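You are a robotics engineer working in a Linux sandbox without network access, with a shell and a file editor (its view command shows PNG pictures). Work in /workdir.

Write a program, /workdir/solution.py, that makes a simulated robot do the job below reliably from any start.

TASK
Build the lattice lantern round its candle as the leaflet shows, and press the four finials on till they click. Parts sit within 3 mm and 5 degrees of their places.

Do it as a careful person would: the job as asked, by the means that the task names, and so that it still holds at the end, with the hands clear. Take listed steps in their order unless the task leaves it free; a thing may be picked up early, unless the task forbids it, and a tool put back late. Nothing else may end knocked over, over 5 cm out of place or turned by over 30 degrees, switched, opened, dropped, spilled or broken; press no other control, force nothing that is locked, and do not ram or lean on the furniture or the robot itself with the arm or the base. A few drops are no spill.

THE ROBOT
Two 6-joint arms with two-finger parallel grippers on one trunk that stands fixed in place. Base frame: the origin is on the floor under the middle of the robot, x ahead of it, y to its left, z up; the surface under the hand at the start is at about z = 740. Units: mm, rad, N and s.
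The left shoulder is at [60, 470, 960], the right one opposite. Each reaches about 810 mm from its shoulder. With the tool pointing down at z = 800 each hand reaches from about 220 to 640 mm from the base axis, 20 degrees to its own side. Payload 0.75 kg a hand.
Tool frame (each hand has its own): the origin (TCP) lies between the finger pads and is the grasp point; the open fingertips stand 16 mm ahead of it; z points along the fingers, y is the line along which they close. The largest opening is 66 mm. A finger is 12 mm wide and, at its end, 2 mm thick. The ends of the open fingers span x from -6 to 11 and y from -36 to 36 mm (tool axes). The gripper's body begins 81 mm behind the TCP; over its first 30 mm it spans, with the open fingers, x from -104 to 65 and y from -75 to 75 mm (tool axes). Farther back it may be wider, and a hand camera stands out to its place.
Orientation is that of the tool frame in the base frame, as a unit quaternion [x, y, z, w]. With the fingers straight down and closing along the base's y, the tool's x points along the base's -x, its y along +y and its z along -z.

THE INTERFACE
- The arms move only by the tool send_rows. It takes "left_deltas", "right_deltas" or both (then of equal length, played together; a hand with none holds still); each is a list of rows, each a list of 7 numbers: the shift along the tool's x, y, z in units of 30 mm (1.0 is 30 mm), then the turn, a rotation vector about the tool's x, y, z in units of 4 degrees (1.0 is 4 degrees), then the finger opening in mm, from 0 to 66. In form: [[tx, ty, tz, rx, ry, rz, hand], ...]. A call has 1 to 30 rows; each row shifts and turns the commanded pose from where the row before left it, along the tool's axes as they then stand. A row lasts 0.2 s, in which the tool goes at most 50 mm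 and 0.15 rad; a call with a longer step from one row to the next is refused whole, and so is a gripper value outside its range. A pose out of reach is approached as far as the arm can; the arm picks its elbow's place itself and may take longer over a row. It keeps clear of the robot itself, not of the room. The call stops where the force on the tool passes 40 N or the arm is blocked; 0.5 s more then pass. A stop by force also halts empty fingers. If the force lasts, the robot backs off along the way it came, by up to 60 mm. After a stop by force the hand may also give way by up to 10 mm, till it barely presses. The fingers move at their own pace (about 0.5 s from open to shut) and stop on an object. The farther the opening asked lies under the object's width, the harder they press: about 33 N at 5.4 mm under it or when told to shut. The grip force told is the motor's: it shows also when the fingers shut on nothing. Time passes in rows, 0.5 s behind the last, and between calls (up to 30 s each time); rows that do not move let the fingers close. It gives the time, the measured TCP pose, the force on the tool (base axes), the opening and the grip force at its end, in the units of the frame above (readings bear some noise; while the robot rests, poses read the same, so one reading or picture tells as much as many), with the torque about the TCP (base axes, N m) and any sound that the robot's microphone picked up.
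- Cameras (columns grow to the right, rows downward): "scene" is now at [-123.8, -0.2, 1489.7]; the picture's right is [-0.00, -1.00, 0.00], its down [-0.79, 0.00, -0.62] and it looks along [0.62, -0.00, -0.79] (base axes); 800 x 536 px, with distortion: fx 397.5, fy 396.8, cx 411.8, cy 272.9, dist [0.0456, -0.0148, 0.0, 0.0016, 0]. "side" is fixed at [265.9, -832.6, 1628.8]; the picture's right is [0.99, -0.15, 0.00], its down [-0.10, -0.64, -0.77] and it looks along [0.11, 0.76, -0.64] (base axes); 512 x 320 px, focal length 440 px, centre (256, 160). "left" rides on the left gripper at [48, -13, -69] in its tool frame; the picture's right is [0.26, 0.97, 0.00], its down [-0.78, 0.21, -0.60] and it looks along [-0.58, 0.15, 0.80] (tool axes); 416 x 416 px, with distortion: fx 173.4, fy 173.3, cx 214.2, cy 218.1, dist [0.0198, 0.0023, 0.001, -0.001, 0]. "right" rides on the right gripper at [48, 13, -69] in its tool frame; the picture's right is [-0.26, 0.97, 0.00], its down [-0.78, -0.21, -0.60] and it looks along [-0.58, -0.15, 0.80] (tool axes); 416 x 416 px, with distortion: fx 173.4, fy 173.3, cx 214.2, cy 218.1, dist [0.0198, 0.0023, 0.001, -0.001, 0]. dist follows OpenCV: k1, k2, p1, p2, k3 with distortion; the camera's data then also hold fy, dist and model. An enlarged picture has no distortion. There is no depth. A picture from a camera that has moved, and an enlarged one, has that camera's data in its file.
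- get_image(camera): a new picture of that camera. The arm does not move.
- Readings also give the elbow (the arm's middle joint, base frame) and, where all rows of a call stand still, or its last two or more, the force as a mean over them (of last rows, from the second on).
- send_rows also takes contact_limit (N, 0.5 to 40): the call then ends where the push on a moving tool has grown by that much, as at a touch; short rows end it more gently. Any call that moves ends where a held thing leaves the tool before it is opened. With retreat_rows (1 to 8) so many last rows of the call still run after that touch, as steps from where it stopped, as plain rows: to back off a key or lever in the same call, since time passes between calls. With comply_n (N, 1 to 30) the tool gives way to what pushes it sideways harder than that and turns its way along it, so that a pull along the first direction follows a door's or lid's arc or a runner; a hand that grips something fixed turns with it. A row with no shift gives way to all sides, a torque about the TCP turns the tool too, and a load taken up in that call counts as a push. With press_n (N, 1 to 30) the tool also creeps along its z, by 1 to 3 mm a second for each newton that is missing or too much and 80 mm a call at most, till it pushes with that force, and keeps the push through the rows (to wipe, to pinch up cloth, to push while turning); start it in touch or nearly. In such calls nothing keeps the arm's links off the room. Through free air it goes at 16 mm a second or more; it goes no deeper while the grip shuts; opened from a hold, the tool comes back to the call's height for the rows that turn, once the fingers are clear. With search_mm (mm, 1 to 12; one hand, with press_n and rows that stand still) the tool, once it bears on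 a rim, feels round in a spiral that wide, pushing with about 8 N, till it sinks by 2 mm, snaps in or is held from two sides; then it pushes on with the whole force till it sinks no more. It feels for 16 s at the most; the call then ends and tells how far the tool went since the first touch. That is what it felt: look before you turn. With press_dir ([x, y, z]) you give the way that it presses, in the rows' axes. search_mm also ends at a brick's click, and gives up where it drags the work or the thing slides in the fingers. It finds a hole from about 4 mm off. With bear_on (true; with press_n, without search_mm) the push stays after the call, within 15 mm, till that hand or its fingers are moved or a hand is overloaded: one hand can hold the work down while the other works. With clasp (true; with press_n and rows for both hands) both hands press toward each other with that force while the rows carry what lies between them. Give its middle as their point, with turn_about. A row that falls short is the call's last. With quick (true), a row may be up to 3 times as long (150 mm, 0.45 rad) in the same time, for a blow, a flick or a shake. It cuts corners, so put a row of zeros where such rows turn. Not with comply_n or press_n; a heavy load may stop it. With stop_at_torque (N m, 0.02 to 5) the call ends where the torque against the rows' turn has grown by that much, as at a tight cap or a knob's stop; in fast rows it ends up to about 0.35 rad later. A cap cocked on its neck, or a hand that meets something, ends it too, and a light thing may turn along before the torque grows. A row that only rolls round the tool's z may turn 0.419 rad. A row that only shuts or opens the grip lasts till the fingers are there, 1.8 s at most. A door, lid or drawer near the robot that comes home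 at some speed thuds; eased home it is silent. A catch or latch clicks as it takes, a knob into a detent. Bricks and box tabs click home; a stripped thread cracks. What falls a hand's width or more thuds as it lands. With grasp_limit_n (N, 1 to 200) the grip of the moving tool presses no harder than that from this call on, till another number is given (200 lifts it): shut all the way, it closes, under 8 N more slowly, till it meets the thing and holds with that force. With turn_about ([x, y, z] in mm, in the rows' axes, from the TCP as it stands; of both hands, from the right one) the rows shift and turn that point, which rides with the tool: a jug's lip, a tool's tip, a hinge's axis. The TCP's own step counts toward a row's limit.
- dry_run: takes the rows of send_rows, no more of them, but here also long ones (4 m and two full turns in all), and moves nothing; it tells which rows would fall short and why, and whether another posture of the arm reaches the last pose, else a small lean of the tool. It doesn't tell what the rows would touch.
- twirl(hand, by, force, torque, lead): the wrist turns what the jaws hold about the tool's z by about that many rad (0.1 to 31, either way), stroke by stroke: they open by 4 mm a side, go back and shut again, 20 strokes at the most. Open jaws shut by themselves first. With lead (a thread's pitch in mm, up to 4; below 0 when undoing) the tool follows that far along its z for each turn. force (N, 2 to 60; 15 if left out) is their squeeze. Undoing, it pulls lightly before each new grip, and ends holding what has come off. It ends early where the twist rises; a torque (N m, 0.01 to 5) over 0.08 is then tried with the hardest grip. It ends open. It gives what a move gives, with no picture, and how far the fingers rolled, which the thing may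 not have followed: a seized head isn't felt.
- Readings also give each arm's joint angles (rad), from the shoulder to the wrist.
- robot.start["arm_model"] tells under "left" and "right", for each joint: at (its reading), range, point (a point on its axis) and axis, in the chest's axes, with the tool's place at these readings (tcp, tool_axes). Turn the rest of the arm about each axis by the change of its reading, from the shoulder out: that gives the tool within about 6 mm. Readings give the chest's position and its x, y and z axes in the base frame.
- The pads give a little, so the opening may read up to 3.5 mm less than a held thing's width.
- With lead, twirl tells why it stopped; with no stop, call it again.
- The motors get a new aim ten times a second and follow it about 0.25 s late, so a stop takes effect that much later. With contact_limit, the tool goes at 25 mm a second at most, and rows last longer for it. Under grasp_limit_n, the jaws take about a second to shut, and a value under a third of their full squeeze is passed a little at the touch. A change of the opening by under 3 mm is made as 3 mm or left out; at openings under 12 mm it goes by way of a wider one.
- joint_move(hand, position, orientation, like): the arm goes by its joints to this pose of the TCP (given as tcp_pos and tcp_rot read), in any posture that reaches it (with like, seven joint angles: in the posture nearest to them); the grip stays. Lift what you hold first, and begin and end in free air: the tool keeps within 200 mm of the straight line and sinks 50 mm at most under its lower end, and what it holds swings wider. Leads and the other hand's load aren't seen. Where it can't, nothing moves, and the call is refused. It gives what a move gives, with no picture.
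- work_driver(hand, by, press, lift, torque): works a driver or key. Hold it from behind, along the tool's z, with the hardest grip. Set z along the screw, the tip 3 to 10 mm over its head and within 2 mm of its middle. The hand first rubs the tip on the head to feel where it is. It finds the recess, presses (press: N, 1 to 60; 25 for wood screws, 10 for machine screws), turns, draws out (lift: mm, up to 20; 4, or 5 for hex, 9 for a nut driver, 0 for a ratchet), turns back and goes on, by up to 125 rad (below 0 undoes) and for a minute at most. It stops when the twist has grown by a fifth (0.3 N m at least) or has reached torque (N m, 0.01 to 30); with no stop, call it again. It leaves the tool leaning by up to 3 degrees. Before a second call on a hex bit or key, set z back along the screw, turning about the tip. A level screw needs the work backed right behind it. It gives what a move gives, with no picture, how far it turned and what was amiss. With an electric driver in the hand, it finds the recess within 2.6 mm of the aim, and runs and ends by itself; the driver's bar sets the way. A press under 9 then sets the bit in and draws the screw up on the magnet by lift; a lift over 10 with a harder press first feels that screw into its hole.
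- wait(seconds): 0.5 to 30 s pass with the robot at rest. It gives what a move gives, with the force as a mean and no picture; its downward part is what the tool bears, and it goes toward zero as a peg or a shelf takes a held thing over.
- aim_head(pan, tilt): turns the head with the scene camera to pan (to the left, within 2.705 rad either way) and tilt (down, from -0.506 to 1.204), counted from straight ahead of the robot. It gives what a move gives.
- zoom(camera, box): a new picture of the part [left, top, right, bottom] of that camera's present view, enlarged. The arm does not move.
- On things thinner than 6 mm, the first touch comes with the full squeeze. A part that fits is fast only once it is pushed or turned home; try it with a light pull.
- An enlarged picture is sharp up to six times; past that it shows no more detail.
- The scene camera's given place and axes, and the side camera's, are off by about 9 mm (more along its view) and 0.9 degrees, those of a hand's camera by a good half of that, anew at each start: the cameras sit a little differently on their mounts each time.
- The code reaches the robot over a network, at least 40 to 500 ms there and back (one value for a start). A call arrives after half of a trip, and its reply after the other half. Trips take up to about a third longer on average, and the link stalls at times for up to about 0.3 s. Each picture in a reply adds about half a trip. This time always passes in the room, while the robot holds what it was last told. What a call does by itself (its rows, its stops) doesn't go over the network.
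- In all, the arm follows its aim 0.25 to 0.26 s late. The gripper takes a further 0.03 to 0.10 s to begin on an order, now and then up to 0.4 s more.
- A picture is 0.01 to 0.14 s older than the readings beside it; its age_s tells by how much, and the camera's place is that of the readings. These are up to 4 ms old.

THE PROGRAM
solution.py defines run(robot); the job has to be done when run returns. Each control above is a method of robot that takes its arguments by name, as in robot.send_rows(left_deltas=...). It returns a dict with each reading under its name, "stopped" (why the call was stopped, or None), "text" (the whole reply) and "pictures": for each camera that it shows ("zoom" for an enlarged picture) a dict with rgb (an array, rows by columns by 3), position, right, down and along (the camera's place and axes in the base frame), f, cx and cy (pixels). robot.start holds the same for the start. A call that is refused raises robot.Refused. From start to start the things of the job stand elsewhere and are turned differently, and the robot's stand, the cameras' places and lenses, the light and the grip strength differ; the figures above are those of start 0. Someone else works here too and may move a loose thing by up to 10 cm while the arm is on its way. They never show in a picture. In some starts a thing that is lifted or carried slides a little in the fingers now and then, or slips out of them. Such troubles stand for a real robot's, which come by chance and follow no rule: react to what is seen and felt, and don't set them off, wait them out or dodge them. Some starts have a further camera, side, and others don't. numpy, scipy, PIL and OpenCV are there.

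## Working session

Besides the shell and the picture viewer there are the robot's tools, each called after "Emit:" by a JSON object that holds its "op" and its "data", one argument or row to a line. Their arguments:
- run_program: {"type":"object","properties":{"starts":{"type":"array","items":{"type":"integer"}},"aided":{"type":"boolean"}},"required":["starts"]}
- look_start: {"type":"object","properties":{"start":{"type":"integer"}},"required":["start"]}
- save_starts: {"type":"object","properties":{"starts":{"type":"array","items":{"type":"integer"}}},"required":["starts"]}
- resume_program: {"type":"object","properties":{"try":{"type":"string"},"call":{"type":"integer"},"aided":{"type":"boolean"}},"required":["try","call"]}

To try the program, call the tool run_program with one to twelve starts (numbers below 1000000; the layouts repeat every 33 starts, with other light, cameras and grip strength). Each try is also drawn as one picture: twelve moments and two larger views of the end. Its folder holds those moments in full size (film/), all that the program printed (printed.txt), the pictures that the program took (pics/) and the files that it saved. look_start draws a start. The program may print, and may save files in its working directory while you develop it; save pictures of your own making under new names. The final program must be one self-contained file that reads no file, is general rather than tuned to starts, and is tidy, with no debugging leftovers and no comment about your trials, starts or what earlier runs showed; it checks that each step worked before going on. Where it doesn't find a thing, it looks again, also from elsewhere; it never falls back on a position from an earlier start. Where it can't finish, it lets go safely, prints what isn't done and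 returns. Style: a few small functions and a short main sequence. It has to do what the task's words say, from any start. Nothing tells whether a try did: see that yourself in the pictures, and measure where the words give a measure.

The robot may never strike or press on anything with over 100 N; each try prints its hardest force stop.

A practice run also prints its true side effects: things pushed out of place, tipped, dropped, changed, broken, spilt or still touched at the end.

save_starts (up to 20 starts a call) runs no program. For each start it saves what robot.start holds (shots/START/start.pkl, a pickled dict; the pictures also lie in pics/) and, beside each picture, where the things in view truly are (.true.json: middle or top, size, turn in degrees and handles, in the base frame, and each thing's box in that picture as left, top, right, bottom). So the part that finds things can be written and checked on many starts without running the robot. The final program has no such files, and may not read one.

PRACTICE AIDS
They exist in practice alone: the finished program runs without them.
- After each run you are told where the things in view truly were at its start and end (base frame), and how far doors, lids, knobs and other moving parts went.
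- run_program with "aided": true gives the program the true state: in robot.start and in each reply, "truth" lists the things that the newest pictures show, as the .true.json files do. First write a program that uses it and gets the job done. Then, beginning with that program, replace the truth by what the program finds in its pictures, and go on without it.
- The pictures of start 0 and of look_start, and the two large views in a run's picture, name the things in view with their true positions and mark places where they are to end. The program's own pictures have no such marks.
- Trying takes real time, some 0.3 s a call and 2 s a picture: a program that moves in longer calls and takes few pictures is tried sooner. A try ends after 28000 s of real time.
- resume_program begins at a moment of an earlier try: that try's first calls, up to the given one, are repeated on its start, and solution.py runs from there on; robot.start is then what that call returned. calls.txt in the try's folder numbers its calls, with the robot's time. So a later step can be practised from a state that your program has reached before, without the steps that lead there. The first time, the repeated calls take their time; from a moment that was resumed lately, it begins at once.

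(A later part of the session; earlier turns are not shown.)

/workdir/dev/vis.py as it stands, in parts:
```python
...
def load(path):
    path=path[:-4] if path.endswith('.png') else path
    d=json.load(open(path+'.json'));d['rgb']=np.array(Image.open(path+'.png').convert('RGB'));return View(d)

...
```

View /tmp/a.png

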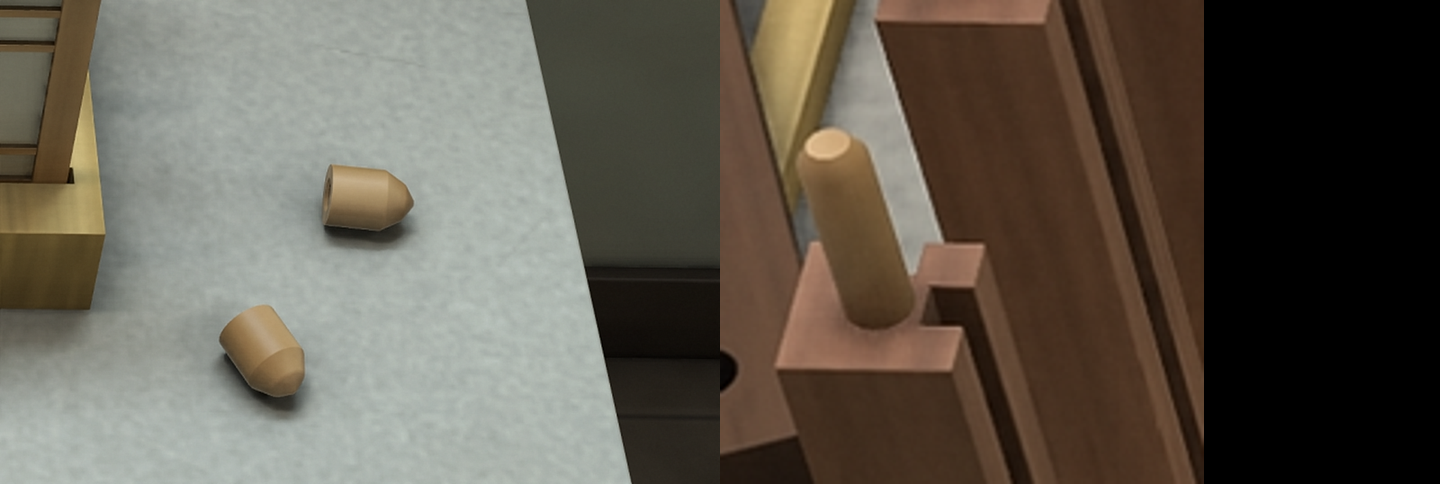

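```bash
cd /workdir; ls; ls dev runs; cat dev/kin.py; cat dev/vis.py
```

```text
dev
pics
runs
shots
solution.py
start0
dev:
base0.py
dims.py
kin.py
models.py
mont.py
plot.py
vis.py

runs:
003_start0
004_start0
005_start0
006_start12
007_start3
008_start3
009_start33
009_start34
009_start35
009_start36
009_start37
009_start38
009_start39
009_start40
009_start41
009_start42
009_start43
009_start44
import numpy as np
from scipy.spatial.transform import Rotation as Rot
def Rz(a): c,s=np.cos(a),np.sin(a); return np.array([[c,-s,0],[s,c,0],[0,0,1.]])
def Ry(a): c,s=np.cos(a),np.sin(a); return np.array([[c,0,s],[0,1.,0],[-s,0,c]])
def Rx(a): c,s=np.cos(a),np.sin(a); return np.array([[1.,0,0],[0,c,-s],[0,s,c]])
SH={'left':np.array([60,470,960.]),'right':np.array([60,-470,960.])}
SG={'left':-1,'right':1}
def fk(h,q):
    g=SG[h];R=Rz(g*q[0])@Ry(q[1]);p=SH[h]+R@[59.55,0,300]
    R=R@Ry(q[2]);p=p+R@[0,0,300];R=R@Rz(g*q[3])@Ry(q[4])@Rz(g*q[5])
    return p+R@[0,0,199.8],R
def ik(h,p,R):
    g=SG[h];w=p-R[:,2]*199.8-SH[h];a=np.arctan2(w[1],w[0]);r=np.hypot(w[0],w[1]);d=np.linalg.norm(w)
    L=np.hypot(59.55,300);k=np.arctan2(59.55,300)
    c=(d*d-L*L-300**2)/(2*L*300)
    if c>1: return None
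    e=np.arccos(c);q1=np.arctan2(r,w[2])-np.arctan2(300*np.sin(e),L+300*np.cos(e))-k;q2=e+k
    M=(Rz(a)@Ry(q1+q2)).T@R
    q4=np.arccos(np.clip(M[2,2],-1,1));q3=np.arctan2(M[1,2],M[0,2]);q5=np.arctan2(M[2,1],-M[2,0])
    return np.array([g*a,q1,q2,g*q3,q4,g*q5])
import numpy as np, cv2, json
from scipy.spatial import ConvexHull
from scipy.spatial.transform import Rotation as Rot
from PIL import Image
from kin import *
def T(p=(0,0,0),R=None):
    M=np.eye(4);M[:3,3]=p
    if R is not None:M[:3,:3]=R
    return M
def inv(M): return T(-M[:3,:3].T@M[:3,3],M[:3,:3].T)
def app(M,P): return np.asarray(P)@M[:3,:3].T+M[:3,3]
def nudge(M,d): return T(M[:3,3]+d[:3],Rot.from_rotvec(d[3:]).as_matrix()@M[:3,:3])
def diff(A,B): return np.r_[A[:3,3]-B[:3,3],Rot.from_matrix(A[:3,:3]@B[:3,:3].T).as_rotvec()]
class View:
    def __init__(s,d):
        s.rgb=np.asarray(d['rgb']);s.f=d['f'];s.c=np.array([d['cx'],d['cy']],float)
        s.T=T(d['position'],Rot.from_matrix(np.array([d['right'],d['down'],d['along']]).T).as_matrix())
        s.img=cv2.GaussianBlur(s.rgb.astype(np.float32),(0,0),0.8)
    def proj(s,P):
        x=app(inv(s.T),P);return x[...,:2]/x[...,2:]*s.f+s.c
    def hit(s,uv,z):
        uv=np.asarray(uv,float);d=np.concatenate([(uv-s.c)/s.f,np.ones(uv.shape[:-1]+(1,))],-1)@s.T[:3,:3].T
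        return s.T[:3,3]+d*((z-s.T[2,3])/d[...,2:])
def load(path):
    path=path[:-4] if path.endswith('.png') else path
    d=json.load(open(path+'.json'));d['rgb']=np.array(Image.open(path+'.png').convert('RGB'));return View(d)

class Shape:
    """Edges to match, and convex solids that hide what lies behind them."""
    def __init__(s): s.pts=np.zeros((0,3));s.tan=np.zeros((0,3));s.solids=[];s.cones=[]
    def line(s,a,b,step=5.0):
        a,b=np.array(a,float),np.array(b,float);L=np.linalg.norm(b-a);n=max(2,int(round(L/step)))
        s.pts=np.vstack([s.pts,a+np.outer((np.arange(n)+1)/(n+1),b-a)]);s.tan=np.vstack([s.tan,np.tile((b-a)/L,(n,1))]);return s
    def loop(s,P,step=5.0):
        for i in range(len(P)): s.line(P[i-1],P[i],step)
        return s
    def square(s,half,z,at=(0,0),step=5.0):
        hx,hy=np.broadcast_to(half,2);return s.loop([(at[0]+a*hx,at[1]+b*hy,z) for a,b in CORNERS],step)
    def circle(s,r,z,at=(0,0),n=24):
        a=np.arange(n)*2*np.pi/n
        s.pts=np.vstack([s.pts,np.c_[at[0]+r*np.cos(a),at[1]+r*np.sin(a),np.full(n,z)]]);s.tan=np.vstack([s.tan,np.c_[-np.sin(a),np.cos(a),0*a]]);return s
    def solid(s,V):
        e=np.unique(np.round(ConvexHull(V).equations,4),axis=0);s.solids.append(e);return s
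    def block(s,half,z0,z1,at=(0,0),edges=True,step=5.0):
        hx,hy=np.broadcast_to(half,2);C=[(at[0]+a*hx,at[1]+b*hy) for a,b in CORNERS]
        if edges:
            s.square(half,z0,at,step).square(half,z1,at,step)
            for c in C: s.line((*c,z0),(*c,z1),step)
        return s.solid([(*c,z) for c in C for z in (z0,z1)])
    def turned(s,profile):
        a=np.arange(16)*np.pi/8
        s.cones+=list(zip(profile[:-1],profile[1:]))
        return s.solid([(r*np.cos(t),r*np.sin(t),z) for r,z in profile for t in a])
    def outline(s,eye):
        P,D=[s.pts],[s.tan];rho=np.hypot(eye[0],eye[1]);az=np.arctan2(eye[1],eye[0])
        for (r0,z0),(r1,z1) in s.cones:
            c=(r0+(r1-r0)*(eye[2]-z0)/(z1-z0))/max(rho,1e-6)
            if abs(c)>=0.98: continue
            for t in (az+np.arccos(c),az-np.arccos(c)):
                u=np.array([np.cos(t),np.sin(t),0]);a=r0*u+[0,0,z0];b=r1*u+[0,0,z1];n=int(np.clip((z1-z0)/2,2,8))
                P.append(a+np.outer((np.arange(n)+.5)/n,b-a));D.append(np.tile((b-a)/np.linalg.norm(b-a),(n,1)))
        return np.vstack(P),np.vstack(D)
    def hides(s,eye,P,shrink=0.15):
        hid=np.zeros(len(P),bool)
        for e in s.solids:
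            a=e[:,:3]@eye+e[:,3]+shrink;d=(P-eye)@e[:,:3].T
            t=-a/np.where(np.abs(d)<1e-9,1e-9,d)
            hid|=np.maximum(np.where(d<0,t,-1).max(1),0)<np.minimum(np.where(d>=0,t,2).min(1),1)
        return hid
CORNERS=[(1,1),(-1,1),(-1,-1),(1,-1)]

def visible(view,shape,M,others=()):
    eye=view.T[:3,3];P,D=shape.outline(app(inv(M),eye));P=app(M,P);D=D@M[:3,:3].T
    x=app(inv(view.T),P);ok=x[:,2]>8;P,D=P[ok],D[ok]
    uv=view.proj(P);h,w=view.img.shape[:2];ok=(uv>4).all(1)&(uv<[w-5,h-5]).all(1);P,D=P[ok],D[ok]
    for sh,O in [(shape,M),*others]:
        if len(P): ok=~sh.hides(app(inv(O),eye),app(inv(O),P));P,D=P[ok],D[ok]
    return P,D

def profiles(view,P,D,reach):
    """Per edge point: edge strength along its normal, and pixels of normal shift per mm."""
    uv=view.proj(P);t=view.proj(P+D*0.01)-uv;t/=np.linalg.norm(t,axis=1,keepdims=True)+1e-12;n=t[:,::-1]*[1,-1]
    G=np.stack([((view.proj(P+e*0.01)-uv)*n).sum(1)*100 for e in np.eye(3)],1)
    k=np.arange(-reach-1,reach+2);I=0;C=0
    for o in (-2,0,2):
        m=(uv[:,None]+o*t[:,None]+k[None,:,None]*n[:,None]).astype(np.float32)
        I=I+cv2.remap(view.img,m[...,0],m[...,1],cv2.INTER_LINEAR,borderMode=cv2.BORDER_REPLICATE)/3
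    g=np.linalg.norm(I[:,2:]-I[:,:-2],axis=2)/2
    lum=cv2.blur(I.mean(2),(9,1))[:,1:-1]
    return g/(lum+40),G,uv,n

def search(S,J,sigma,rng):
    """The step within about 2 sigma that lays most edge points on edges."""
    reach=S.shape[1]//2;S=S/(S+0.12);mean=np.zeros(len(sigma));L=np.diag(sigma);rows=np.arange(len(S))
    pop=rng.normal(size=(3000,len(sigma)))*sigma;pop[0]=0
    spread=np.median(np.linalg.norm(J*sigma,axis=1))
    for scale in 0.4*0.62**np.arange(9):
        blur=max(spread*scale*0.6,0.7)
        B=cv2.GaussianBlur(S,(0,1),sigmaX=blur,sigmaY=0.01)
        B=B-0.7*cv2.GaussianBlur(S,(0,1),sigmaX=blur*3,sigmaY=0.01)
        idx=np.clip(np.rint(pop@J.T).astype(int)+reach,0,2*reach)
        score=B[rows,idx].mean(1)*(1-0.015*((pop/sigma)**2).sum(1))
        best=pop[np.argsort(-score)[:60]]
        pop=np.vstack([best,np.repeat(best,14,0)+jitter(J,sigma,blur*1.2,840,rng)])
        if blur==0.7: break
    return best[0]
def jitter(J,sigma,px,n,rng):
    H=J.T@J/len(J)/px**2*len(sigma)+np.diag(4/sigma**2)
    return rng.multivariate_normal(np.zeros(len(sigma)),np.linalg.inv(H),n)
def peaks(S,width):
    reach=S.shape[1]//2;k=np.arange(1,2*reach)-reach
    top=(S[:,1:-1]>=S[:,:-2])&(S[:,1:-1]>S[:,2:])
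    val=S[:,1:-1]/(S[:,1:-1]+0.12)*top*np.exp(-0.5*(k/width)**2)
    i=val.argmax(1)+1;r=np.arange(len(S));a,b,c=S[r,i-1],S[r,i],S[r,i+1]
    off=i-reach+np.clip(0.5*(a-c)/np.minimum(a-2*b+c,-1e-9),-.5,.5)
    return off,np.where(val.max(1)>0,b**2/(b**2+0.06**2),0)

def fit(views,parts,M0,sigma,others=(),seed=0):
    """parts: [(shape, pose in the body)]; the body's pose is fitted near M0."""
    sigma=np.array(sigma,float)*[1,1,1,np.pi/180,np.pi/180,np.pi/180];rng=np.random.default_rng(seed);M=M0
    def terms(M,reach):
        Ss,Js=[],[];placed=[(sh,M@L) for sh,L in parts]
        for v in views:
            for i,(sh,O) in enumerate(placed):
                P,D=visible(v,sh,O,placed[:i]+placed[i+1:]+list(others))
                if len(P):
                    S,G,_,_=profiles(v,P,D,reach);Ss.append(S);Js.append(np.c_[G,np.cross(P-M[:3,3],G)])
        return np.vstack(Ss),np.vstack(Js)
    S,J=terms(M,2);reach=int(np.clip(2.5*np.percentile(np.linalg.norm(J*sigma,axis=1),90),6,90))
    S,J=terms(M,reach);M=nudge(M,search(S,J,sigma,rng))
    if reach>15:
        S,J=terms(M,max(reach//3,8));M=nudge(M,search(S,J,sigma/3,rng))
    for width in (3,2,1.5,1.2,1.2):
        S,J=terms(M,7);r,w=peaks(S,width+1);w=w/(1+(r/width)**2)**2
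        H=J.T@(J*w[:,None])/4+np.diag(sigma**-2.)
        M=nudge(M,np.linalg.solve(H,J.T@(w*r)/4-diff(M,M0)/sigma**2))
    return M,w.mean(),np.linalg.inv(H)
def draw(view,placed,scale=1,color=(0,255,0)):
    im=cv2.resize(view.rgb,None,fx=scale,fy=scale,interpolation=cv2.INTER_CUBIC)
    for i,(sh,O) in enumerate(placed):
        P,D=visible(view,sh,O,placed[:i]+placed[i+1:])
        for u in (view.proj(P)+.5)*scale-.5: cv2.circle(im,(int(round(u[0]*8)),int(round(u[1]*8))),7,color,-1,cv2.LINE_AA,3)
    return Image.fromarray(im)
```

```bash
cd /workdir; cat dev/dims.py dev/models.py dev/base0.py dev/mont.py dev/plot.py; cat solution.py
```

```text
from vis import *
def fit_dims(maker,params,items,sigma=(5,5,5,2,2,2),iters=6,prior=2.0,verbose=True):
    """items: list of [views, pose, others]; every item has its own pose."""
    names=list(params);x=np.array([params[k] for k in names],float);x0=x.copy()
    sg=np.array(sigma,float)*[1,1,1,np.pi/180,np.pi/180,np.pi/180];M0=[it[1] for it in items]
    for width in [3,2]+[1.3]*(iters-2):
        sh=maker(**dict(zip(names,x)));alt=[maker(**dict(zip(names,x+1e-4*e))) for e in np.eye(len(x))]
        n=len(x)+6*len(items);H=np.zeros((n,n));g=np.zeros(n);H[:len(x),:len(x)]=np.eye(len(x))/prior**2;g[:len(x)]=(x0-x)/prior**2;rr=[]
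        for k,it in enumerate(items):
            M=it[1];sl=np.r_[np.arange(len(x)),len(x)+6*k+np.arange(6)]
            H[sl[-6:],sl[-6:]]+=sg**-2.;g[sl[-6:]]-=diff(M,M0[k])/sg**2
            for v in it[0]:
                eye=app(inv(M),v.T[:3,3]);P0,_=sh.outline(eye);P,D=visible(v,sh,M,it[2] if len(it)>2 else ())
                if not len(P): continue
                idx=np.linalg.norm(app(M,P0)[None]-P[:,None],axis=2).argmin(1)
                S,G,_,_=profiles(v,P,D,8);r,w=peaks(S,width+1);w=w/(1+(r/width)**2)**2
                cols=[]
                for a in alt:
                    P1=a.outline(eye)[0]
                    cols.append((((P1-P0)[idx]@M[:3,:3].T)*G).sum(1)*1e4 if len(P1)==len(P0) else np.zeros(len(P)))
                J=np.c_[np.array(cols).T,G,np.cross(P-M[:3,3],G)]
                H[np.ix_(sl,sl)]+=J.T@(J*w[:,None]);g[sl]+=J.T@(w*r);rr.append((np.sum(w*r*r),np.sum(w),len(w)))
        d=np.linalg.solve(H,g);x=x+d[:len(x)]
        for k,it in enumerate(items): it[1]=nudge(it[1],d[len(x)+6*k:len(x)+6*k+6])
    sd=np.sqrt(np.diag(np.linalg.inv(H)));a=np.sum(rr,0)
    if verbose: print(' '.join(f'{k}={v:.2f}({s:.2f})' for k,v,s in zip(names,x,sd)),'rms',np.sqrt(a[0]/a[1]).round(2),'q',(a[1]/a[2]).round(2))
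    return dict(zip(names,x))
from vis import *
def base_shape(h=22,pitch=54,m=6.5,ri=24.7,ro=29.4,rh=6):
    s=Shape().block(75,0,h,step=8)
    for a,b in CORNERS: s.square(m,h,(a*pitch,b*pitch),step=3)
    return s.circle(ri,h+rh).circle(ro,h+rh)
import numpy as np, cv2, pickle, time
from scipy.spatial.transform import Rotation as Rot

def down(yaw=0.0):
    return Rot.from_euler('z', yaw) * Rot.from_quat([0, 1, 0, 0])

class Bot:
    def __init__(s, robot):
        s.r = robot; s.last = robot.start
        s.cmd = {h: (np.array(s.last[h+'_tcp_pos'], float), Rot.from_quat(s.last[h+'_tcp_rot'])) for h in ('left','right')}
        s.grip = {'left':66,'right':66}
    def rows(s, h, p, R, grip=None, step=30, turn=0.12, n=None):
        p0,R0 = s.cmd[h]
        if grip is not None: s.grip[h]=grip
        rv=(R0.inv()*R).as_rotvec(); d=np.array(p,float)-p0
        if n is None: n=int(max(1,np.ceil(np.linalg.norm(d)/step),np.ceil(np.linalg.norm(rv)/turn)))
        out=[]
        for i in range(n):
            Ri=R0*Rot.from_rotvec(rv*i/n)
            out.append([*(Ri.inv().apply(d/n)/30),*(rv/n/np.radians(4)),s.grip[h]])
        s.cmd[h]=(np.array(p,float),R)
        return [[float(x) for x in r] for r in out]
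    def go(s,h,p,R,grip=None,step=30,turn=0.12,n=None,**kw):
        rows=s.rows(h,p,R,grip,step,turn,n)
        for i in range(0,len(rows),30):
            s.last=s.r.send_rows(**{h+'_deltas':rows[i:i+30]},**kw)
        return s.last
import sys
from PIL import Image
def mont(files,out,cols=2,scale=1.0):
    ims=[Image.open(f).convert('RGB') if isinstance(f,str) else f for f in files]
    if scale!=1: ims=[m.resize((int(m.width*scale),int(m.height*scale)),Image.LANCZOS) for m in ims]
    w=max(m.width for m in ims);h=max(m.height for m in ims)
    W=Image.new('RGB',(w*cols,h*((len(ims)+cols-1)//cols)))
    for i,m in enumerate(ims): W.paste(m,((i%cols)*w,(i//cols)*h))
    W.save(out)
if __name__=='__main__':
    mont(sys.argv[4:],sys.argv[1],int(sys.argv[2]),float(sys.argv[3]))
import numpy as np, cv2
def plot(series,out,w=900,h=200,cols=2):
    ims=[]
    for name,ys in series:
        im=np.full((h,w,3),255,np.uint8);lo=min(np.min(y) for y in ys);hi=max(np.max(y) for y in ys)+1e-9
        for y,c in zip(ys,[(200,0,0),(0,0,220),(0,150,0),(0,0,0)]):
            P=np.c_[40+np.arange(len(y))/(len(y)-1)*(w-50),h-10-(np.array(y)-lo)/(hi-lo)*(h-20)].astype(np.int32)
            cv2.polylines(im,[P],False,c,1,cv2.LINE_AA)
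            for p in P: cv2.circle(im,tuple(int(a) for a in p),1,c,-1)
        cv2.putText(im,f'{hi:.1f} {name}',(0,12),0,.45,(0,0,0));cv2.putText(im,f'{lo:.1f}',(0,h-4),0,.45,(0,0,0));ims.append(im)
    while len(ims)%cols: ims.append(ims[0]*0)
    cv2.imwrite(out,np.vstack([np.hstack(ims[i:i+cols]) for i in range(0,len(ims),cols)]))
import numpy as np
from scipy.spatial.transform import Rotation as Rot
def Rz(a): c,s=np.cos(a),np.sin(a); return np.array([[c,-s,0],[s,c,0],[0,0,1.]])
def Ry(a): c,s=np.cos(a),np.sin(a); return np.array([[c,0,s],[0,1.,0],[-s,0,c]])
def Rx(a): c,s=np.cos(a),np.sin(a); return np.array([[1.,0,0],[0,c,-s],[0,s,c]])
SH={'left':np.array([60,470,960.]),'right':np.array([60,-470,960.])}
SG={'left':-1,'right':1}
def fk(h,q):
    g=SG[h];R=Rz(g*q[0])@Ry(q[1]);p=SH[h]+R@[59.55,0,300]
    R=R@Ry(q[2]);p=p+R@[0,0,300];R=R@Rz(g*q[3])@Ry(q[4])@Rz(g*q[5])
    return p+R@[0,0,199.8],R
def ik(h,p,R):
    g=SG[h];w=p-R[:,2]*199.8-SH[h];a=np.arctan2(w[1],w[0]);r=np.hypot(w[0],w[1]);d=np.linalg.norm(w)
    L=np.hypot(59.55,300);k=np.arctan2(59.55,300)
    c=(d*d-L*L-300**2)/(2*L*300)
    if c>1: return None
    e=np.arccos(c);q1=np.arctan2(r,w[2])-np.arctan2(300*np.sin(e),L+300*np.cos(e))-k;q2=e+k
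    M=(Rz(a)@Ry(q1+q2)).T@R
    q4=np.arccos(np.clip(M[2,2],-1,1));q3=np.arctan2(M[1,2],M[0,2]);q5=np.arctan2(M[2,1],-M[2,0])
    return np.array([g*a,q1,q2,g*q3,q4,g*q5])
import numpy as np, cv2, pickle, time
from scipy.spatial.transform import Rotation as Rot

def down(yaw=0.0):
    return Rot.from_euler('z', yaw) * Rot.from_quat([0, 1, 0, 0])

class Bot:
    def __init__(s, robot):
        s.r = robot; s.last = robot.start
        s.cmd = {h: (np.array(s.last[h+'_tcp_pos'], float), Rot.from_quat(s.last[h+'_tcp_rot'])) for h in ('left','right')}
        s.grip = {'left':66,'right':66}
    def rows(s, h, p, R, grip=None, step=30, turn=0.12, n=None):
        p0,R0 = s.cmd[h]
        if grip is not None: s.grip[h]=grip
        rv=(R0.inv()*R).as_rotvec(); d=np.array(p,float)-p0
        if n is None: n=int(max(1,np.ceil(np.linalg.norm(d)/step),np.ceil(np.linalg.norm(rv)/turn)))
        out=[]
        for i in range(n):
            Ri=R0*Rot.from_rotvec(rv*i/n)
            out.append([*(Ri.inv().apply(d/n)/30),*(rv/n/np.radians(4)),s.grip[h]])
        s.cmd[h]=(np.array(p,float),R)
        return [[float(x) for x in r] for r in out]
    def go(s,h,p,R,grip=None,step=30,turn=0.12,n=None,**kw):
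        rows=s.rows(h,p,R,grip,step,turn,n)
        for i in range(0,len(rows),30):
            s.last=s.r.send_rows(**{h+'_deltas':rows[i:i+30]},**kw)
        return s.last
def run(robot):
    b=Bot(robot)
    for h,y in (('left',560),('right',-560)):
        p=b.cmd[h][0].copy();p[2]=max(p[2],1010);b.go(h,p,down());b.go(h,[240,y,1080],down())
    robot.aim_head(pan=0,tilt=0.9)
    c=robot.get_image(camera='scene')['pictures']['scene']
    def shot(x0,x1,y0,y1,z1=800):
        P=np.array([[x,y,z] for x in (x0,x1) for y in (y0,y1) for z in (740,z1)],float)-c['position']
        u=np.c_[P@c['right'],P@c['down']]/(P@c['along'])[:,None]*c['f']+[c['cx'],c['cy']]
        robot.zoom(camera='scene',box=[int(v) for v in (*u.min(0),*u.max(0))])
    shot(250,740,-480,530)
    for y in (-480,-150,180):
        shot(260,500,y,y+350);shot(470,720,y,y+350,880)
```

View /workdir/start0/pics/000_scene.png

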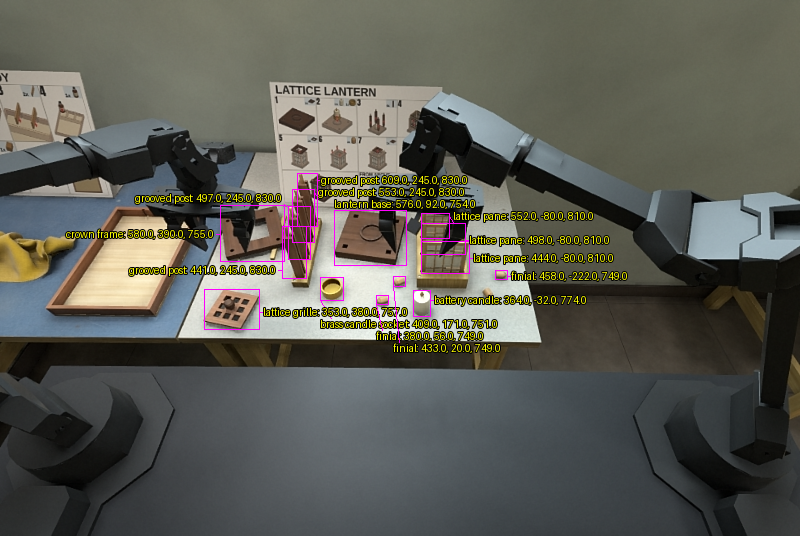

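```bash
cd /workdir; ls runs/003_start0/pics runs/009_start33 runs/009_start33/pics; python -c "
import json
d=json.load(open('shots/0/pics/000_scene.true.json'))
print(json.dumps(d)[:3000])"; python dev/mont.py pics/a.png 2 1 runs/003_start0/pics/00[5-8]_zoom.png
```

```text
runs/003_start0/pics:
000_left.json
000_left.png
000_right.json
000_right.png
000_scene.json
000_scene.png
000_side.json
000_side.png
004_scene.json
004_scene.png
005_zoom.json
005_zoom.png
006_zoom.json
006_zoom.png
007_zoom.json
007_zoom.png
008_zoom.json
008_zoom.png
009_zoom.json
009_zoom.png
010_zoom.json
010_zoom.png
011_zoom.json
011_zoom.png
012_zoom.json
012_zoom.png
013_zoom.json
013_zoom.png
014_zoom.json
014_zoom.png
015_zoom.json
015_zoom.png
016_zoom.json
016_zoom.png

runs/009_start33:
calls.txt
film
film.png
pics
printed.txt
solution.py

runs/009_start33/pics:
000_left.json
000_left.png
000_right.json
000_right.png
000_scene.json
000_scene.png
000_side.json
000_side.png
007_scene.json
007_scene.png
008_zoom.json
008_zoom.png
009_zoom.json
009_zoom.png
010_zoom.json
010_zoom.png
011_zoom.json
011_zoom.png
012_zoom.json
012_zoom.png
013_zoom.json
013_zoom.png
014_zoom.json
014_zoom.png
{"time_s": 0.0, "things": [{"name": "lantern base", "centre": [576.0, 92.0, 754.0], "size": [150.0, 150.0, 28.0], "yaw": -99.0, "tilt": 0, "foot_top_z": [740.0, 768.0], "box": [334, 210, 406, 265]}, {"name": "brass candle socket", "centre": [409.0, 171.0, 751.0], "size": [48.0, 48.0, 22.0], "yaw": 29.0, "tilt": 0, "foot_top_z": [740.0, 762.0], "box": [320, 277, 343, 300]}, {"name": "battery candle", "centre": [364.0, -32.0, 774.0], "size": [37.0, 37.0, 68.0], "yaw": 42.0, "tilt": 0, "foot_top_z": [740.0, 808.0], "box": [413, 290, 430, 316]}, {"name": "grooved post", "centre": [441.0, 245.0, 830.0], "size":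 [20.0, 20.0, 170.0], "yaw": -90.0, "tilt": 0, "foot_top_z": [745.0, 915.0], "box": [282, 226, 306, 278]}, {"name": "grooved post", "centre": [497.0, 245.0, 830.0], "size": [20.0, 20.0, 170.0], "yaw": -90.0, "tilt": 0, "foot_top_z": [745.0, 915.0], "box": [288, 206, 310, 259]}, {"name": "grooved post", "centre": [553.0, 245.0, 830.0], "size": [20.0, 20.0, 170.0], "yaw": -90.0, "tilt": 0, "foot_top_z": [745.0, 915.0], "box": [292, 189, 314, 242]}, {"name": "grooved post", "centre": [609.0, 245.0, 830.0], "size": [20.0, 20.0, 170.0], "yaw": -90.0, "tilt": 0, "foot_top_z": [745.0, 915.0], "box": [297, 173, 317, 226]}, {"name": "lattice pane", "centre": [444.0, -80.0, 810.0], "size": [97.0, 5.0, 129.0], "yaw": -90.0, "tilt": 0, "foot_top_z": [746.0, 875.0], "box": [421, 241, 469, 273]}, {"name": "lattice pane", "centre": [498.0, -80.0, 810.0], "size": [97.0, 5.0, 129.0], "yaw": -90.0, "tilt": 0, "foot_top_z": [746.0, 875.0], "box": [421, 223, 465, 254]}, {"name": "lattice pane", "centre": [552.0, -80.0, 810.0], "size": [97.0, 5.0, 129.0], "yaw": -90.0, "tilt": 0, "foot_top_z": [746.0, 875.0], "box": [421, 213, 449, 238]}, {"name": "lattice pane", "centre": [606.0, -80.0, 810.0], "size": [97.0, 5.0, 129.0], "yaw": -90.0, "tilt": 0, "foot_top_z": [746.0, 875.0]}, {"name": "crown frame", "centre": [580.0, 390.0, 755.0], "size": [140.0, 140.0, 14.0], "yaw": -158.0, "tilt": 0, "foot_top_z": [748.0, 762.0], "box": [220, 205, 284, 261]}, {"name": "lattice grille", "centre": [353.0, 380.0, 757.0], "size": [84.0, 84.0, 35.0], "yaw": -102.0, "tilt": 0, "foot_top_z": [740.0, 775.0], "box": [204, 289, 259, 329]}, {"name": "finial", "centre": [458.0, -222.0, 749.0], "size": [18.0, 18.0, 25.0], "yaw": -135.0, "tilt": 90, "foot_top_z": [740.0, 758.0], "box": [495, 270, 507, 279]}, {"name":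 "finial", "centre": [380.0, 56.0, 749.0], "size": [18.0, 18.0, 25.0], "yaw": 72.0, "tilt": 90, "foot_top_z": [740.0, 758.0], "box": [376, 295, 388, 304]}, {"name": "finial", "centre": [433.0, 20.0, 749.0], "size": [18.0, 18.0, 25.0], "yaw": 81.0, "tilt": 90, "foot_top_z": [740.0, 758.0], "box": [393, 276, 405, 286]}]}
```

View /workdir/pics/a.png

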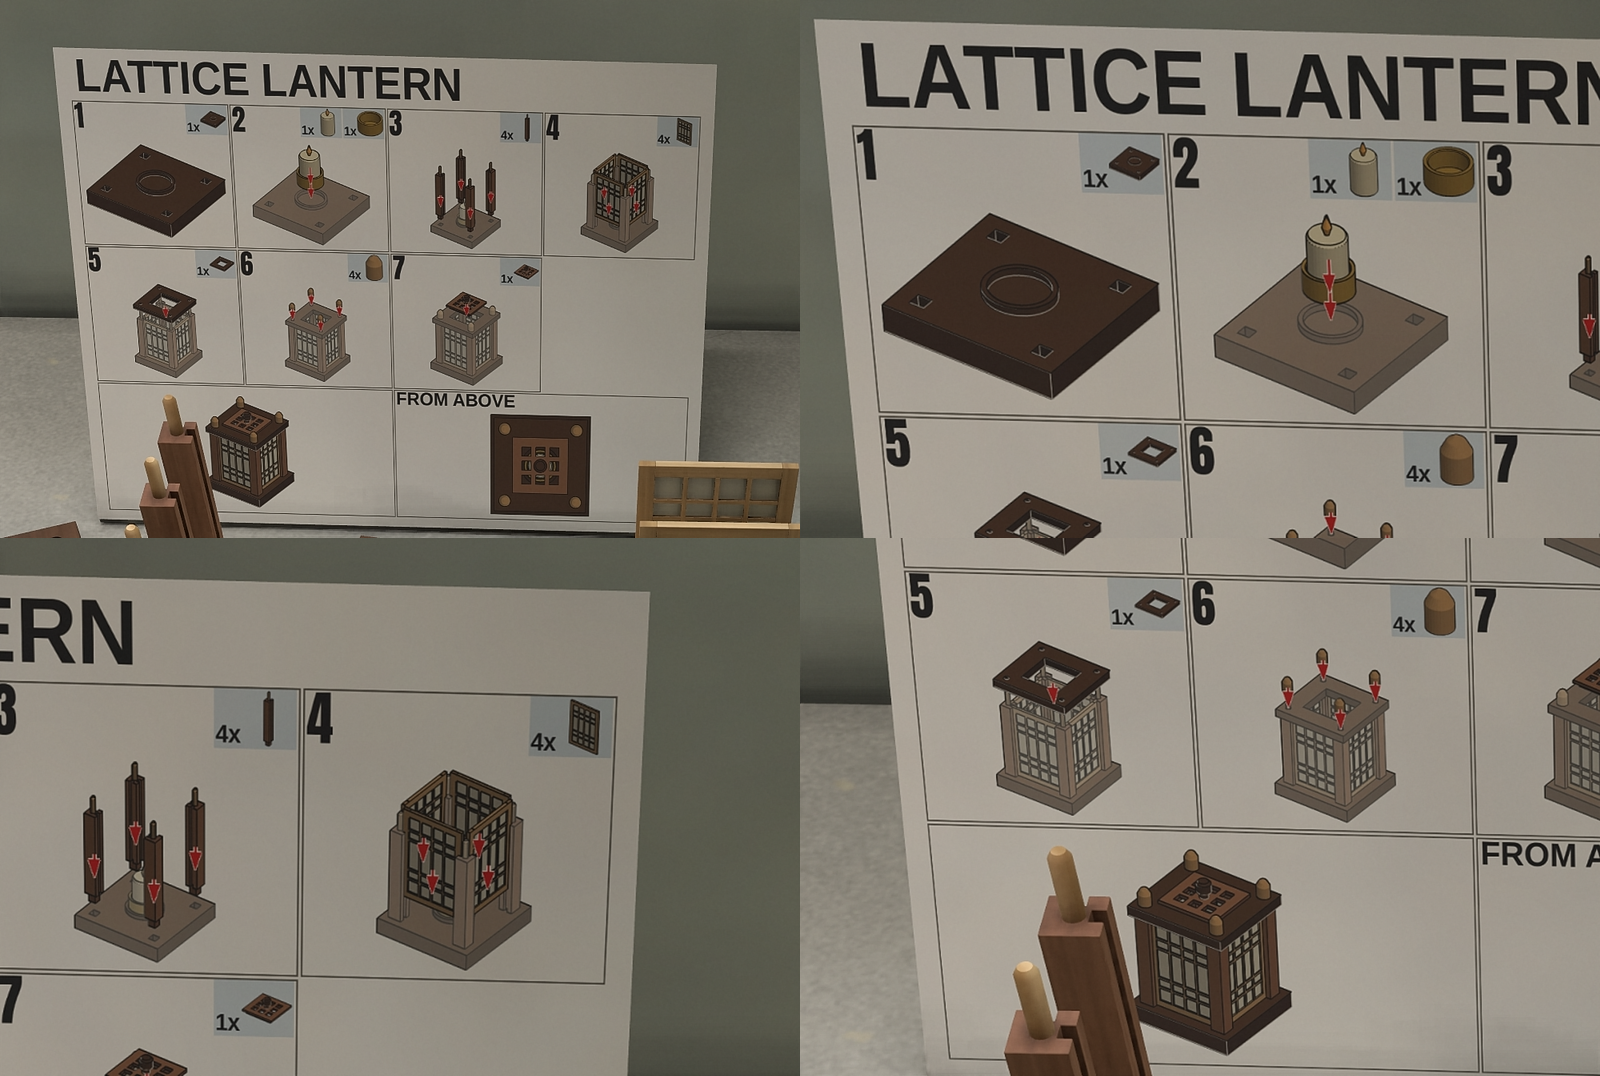

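```bash
cd /workdir; python dev/mont.py pics/a.png 2 1 runs/009_start3[3-8]/pics/008_zoom.png; python - <<'E'
import json,glob
for s in range(33):
    d=json.load(open(f'shots/{s}/pics/000_scene.true.json'))['things']
    g=lambda n:[t for t in d if t['name']==n]
    f=lambda t:f"({t['centre'][0]:.0f},{t['centre'][1]:.0f})"
    y=lambda t:f"({t['centre'][0]:.0f},{t['centre'][1]:.0f},{t['yaw']%90:.0f})"
    print(s,'B',*map(y,g('lantern base')),'P',f(g('grooved post')[0]),'Cr',*map(y,g('crown frame')),'G',*map(y,g('lattice grille')),'S',*map(f,g('brass candle socket')),'C',*map(f,g('battery candle')),'F',*map(f,g('finial')))
E
```

```text
0 B (576,92,81) P (441,245) Cr (580,390,22) G (353,380,78) S (409,171) C (364,-32) F (458,-222) (380,56) (433,20)
1 B (519,15,6) P (391,145) Cr (527,335,1) G (342,255,53) S (375,61) C (309,-65) F (570,-286) (328,-179) (421,-340)
2 B (528,21,22) P (391,145) Cr (520,329,30) G (310,324,34) S (373,16) C (451,-321) F (324,-296) (300,-57) (584,-315)
3 B (589,-38,78) P (441,95) Cr (512,290,87) G (363,281,44) S (369,0) C (356,165) F (537,-343) (609,-306) (386,-235)
4 B (558,-60,0) P (441,95) Cr (615,245,87) G (359,270,89) S (444,174) C (356,-364) F (379,-236) (323,-104) (405,-84)
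5 B (517,107,79) P (391,245) Cr (586,401,16) G (335,334,44) S (320,-164) C (314,212) F (275,61) (561,-203) (374,102)
6 B (510,3,37) P (391,145) Cr (583,307,69) G (371,242,53) S (311,48) C (404,-293) F (660,-291) (609,-336) (372,-38)
7 B (464,102,6) P (391,245) Cr (550,424,1) G (355,470,79) S (298,25) C (425,334) F (617,-79) (311,-59) (512,-174)
8 B (527,55,56) P (391,195) Cr (504,301,89) G (327,340,2) S (280,123) C (308,-228) F (285,-1) (649,-258) (385,-268)
9 B (558,-72,5) P (441,95) Cr (591,279,21) G (361,-27,81) S (445,210) C (333,-202) F (668,-91) (443,-18) (409,-121)
10 B (596,-31,0) P (441,95) Cr (582,206,75) G (356,222,81) S (416,-333) C (353,133) F (409,-13) (368,-220) (461,-69)
11 B (543,8,20) P (391,145) Cr (507,306,48) G (337,224,19) S (356,65) C (405,-39) F (591,-328) (279,-207) (593,-245)
12 B (457,47,87) P (391,195) Cr (531,306,4) G (346,385,44) S (290,249) C (471,-267) F (580,27) (279,-100) (619,-269)
13 B (557,-69,7) P (391,45) Cr (555,160,83) G (324,160,54) S (414,-120) C (282,-308) F (330,-156) (617,-276) (336,-196)
14 B (534,-98,4) P (391,45) Cr (557,229,61) G (377,162,79) S (391,-40) C (316,-410) F (516,-397) (411,-444) (315,-296)
15 B (553,-3,66) P (441,145) Cr (620,253,87) G (373,255,7) S (367,-125) C (367,124) F (416,-281) (413,-330) (492,-294)
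16 B (538,-85,14) P (391,45) Cr (560,225,52) G (316,53,15) S (293,-125) C (290,-265) F (467,-440) (354,-378) (404,-113)
17 B (556,-3,88) P (391,145) Cr (548,277,2) G (355,296,19) S (421,-28) C (293,125) F (453,-301) (636,-263) (449,-255)
18 B (526,0,69) P (391,145) Cr (539,302,69) G (364,266,54) S (335,-26) C (399,-299) F (351,-91) (291,-91) (327,-185)
19 B (577,-49,72) P (441,95) Cr (571,272,77) G (394,215,15) S (355,-134) C (374,66) F (527,-313) (708,-337) (419,6)
20 B (489,103,89) P (391,245) Cr (619,421,45) G (346,412,49) S (317,211) C (287,48) F (354,-72) (628,-234) (290,-163)
21 B (551,-43,82) P (441,95) Cr (532,233,4) G (374,239,31) S (388,21) C (397,-308) F (676,-328) (407,-213) (422,-103)
22 B (533,-15,57) P (391,145) Cr (557,300,19) G (299,348,9) S (282,-141) C (331,-38) F (328,-273) (627,-161) (455,-326)
23 B (540,-15,2) P (391,145) Cr (526,282,69) G (358,278,70) S (300,-43) C (327,87) F (539,-274) (381,-73) (450,-358)
24 B (563,142,1) P (391,245) Cr (622,386,87) G (383,368,20) S (409,60) C (428,144) F (467,-200) (664,-227) (284,-209)
25 B (522,-5,81) P (391,145) Cr (478,267,77) G (321,280,89) S (386,4) C (291,-170) F (320,-14) (506,-314) (621,-338)
26 B (551,-31,1) P (441,95) Cr (637,247,34) G (416,218,39) S (345,-227) C (400,22) F (576,-326) (636,-306) (432,-136)
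27 B (481,-7,12) P (391,145) Cr (574,253,82) G (420,274,67) S (317,210) C (288,107) F (475,-312) (644,-216) (298,-203)
28 B (512,10,75) P (391,145) Cr (545,303,25) G (365,293,9) S (357,-42) C (333,47) F (284,-120) (588,-286) (401,-279)
29 B (482,-34,6) P (391,95) Cr (463,223,84) G (326,-31,3) S (314,-249) C (617,7) F (371,-126) (308,-164) (307,-354)
30 B (527,16,0) P (391,145) Cr (501,251,88) G (295,64,11) S (393,-14) C (304,-311) F (630,-85) (326,-52) (618,-182)
31 B (520,-65,88) P (391,45) Cr (499,212,84) G (339,190,83) S (306,-228) C (372,-140) F (511,-424) (309,-365) (383,-414)
32 B (542,-10,80) P (391,145) Cr (636,300,6) G (358,346,41) S (345,230) C (332,77) F (618,-168) (683,-258) (383,-312)
```

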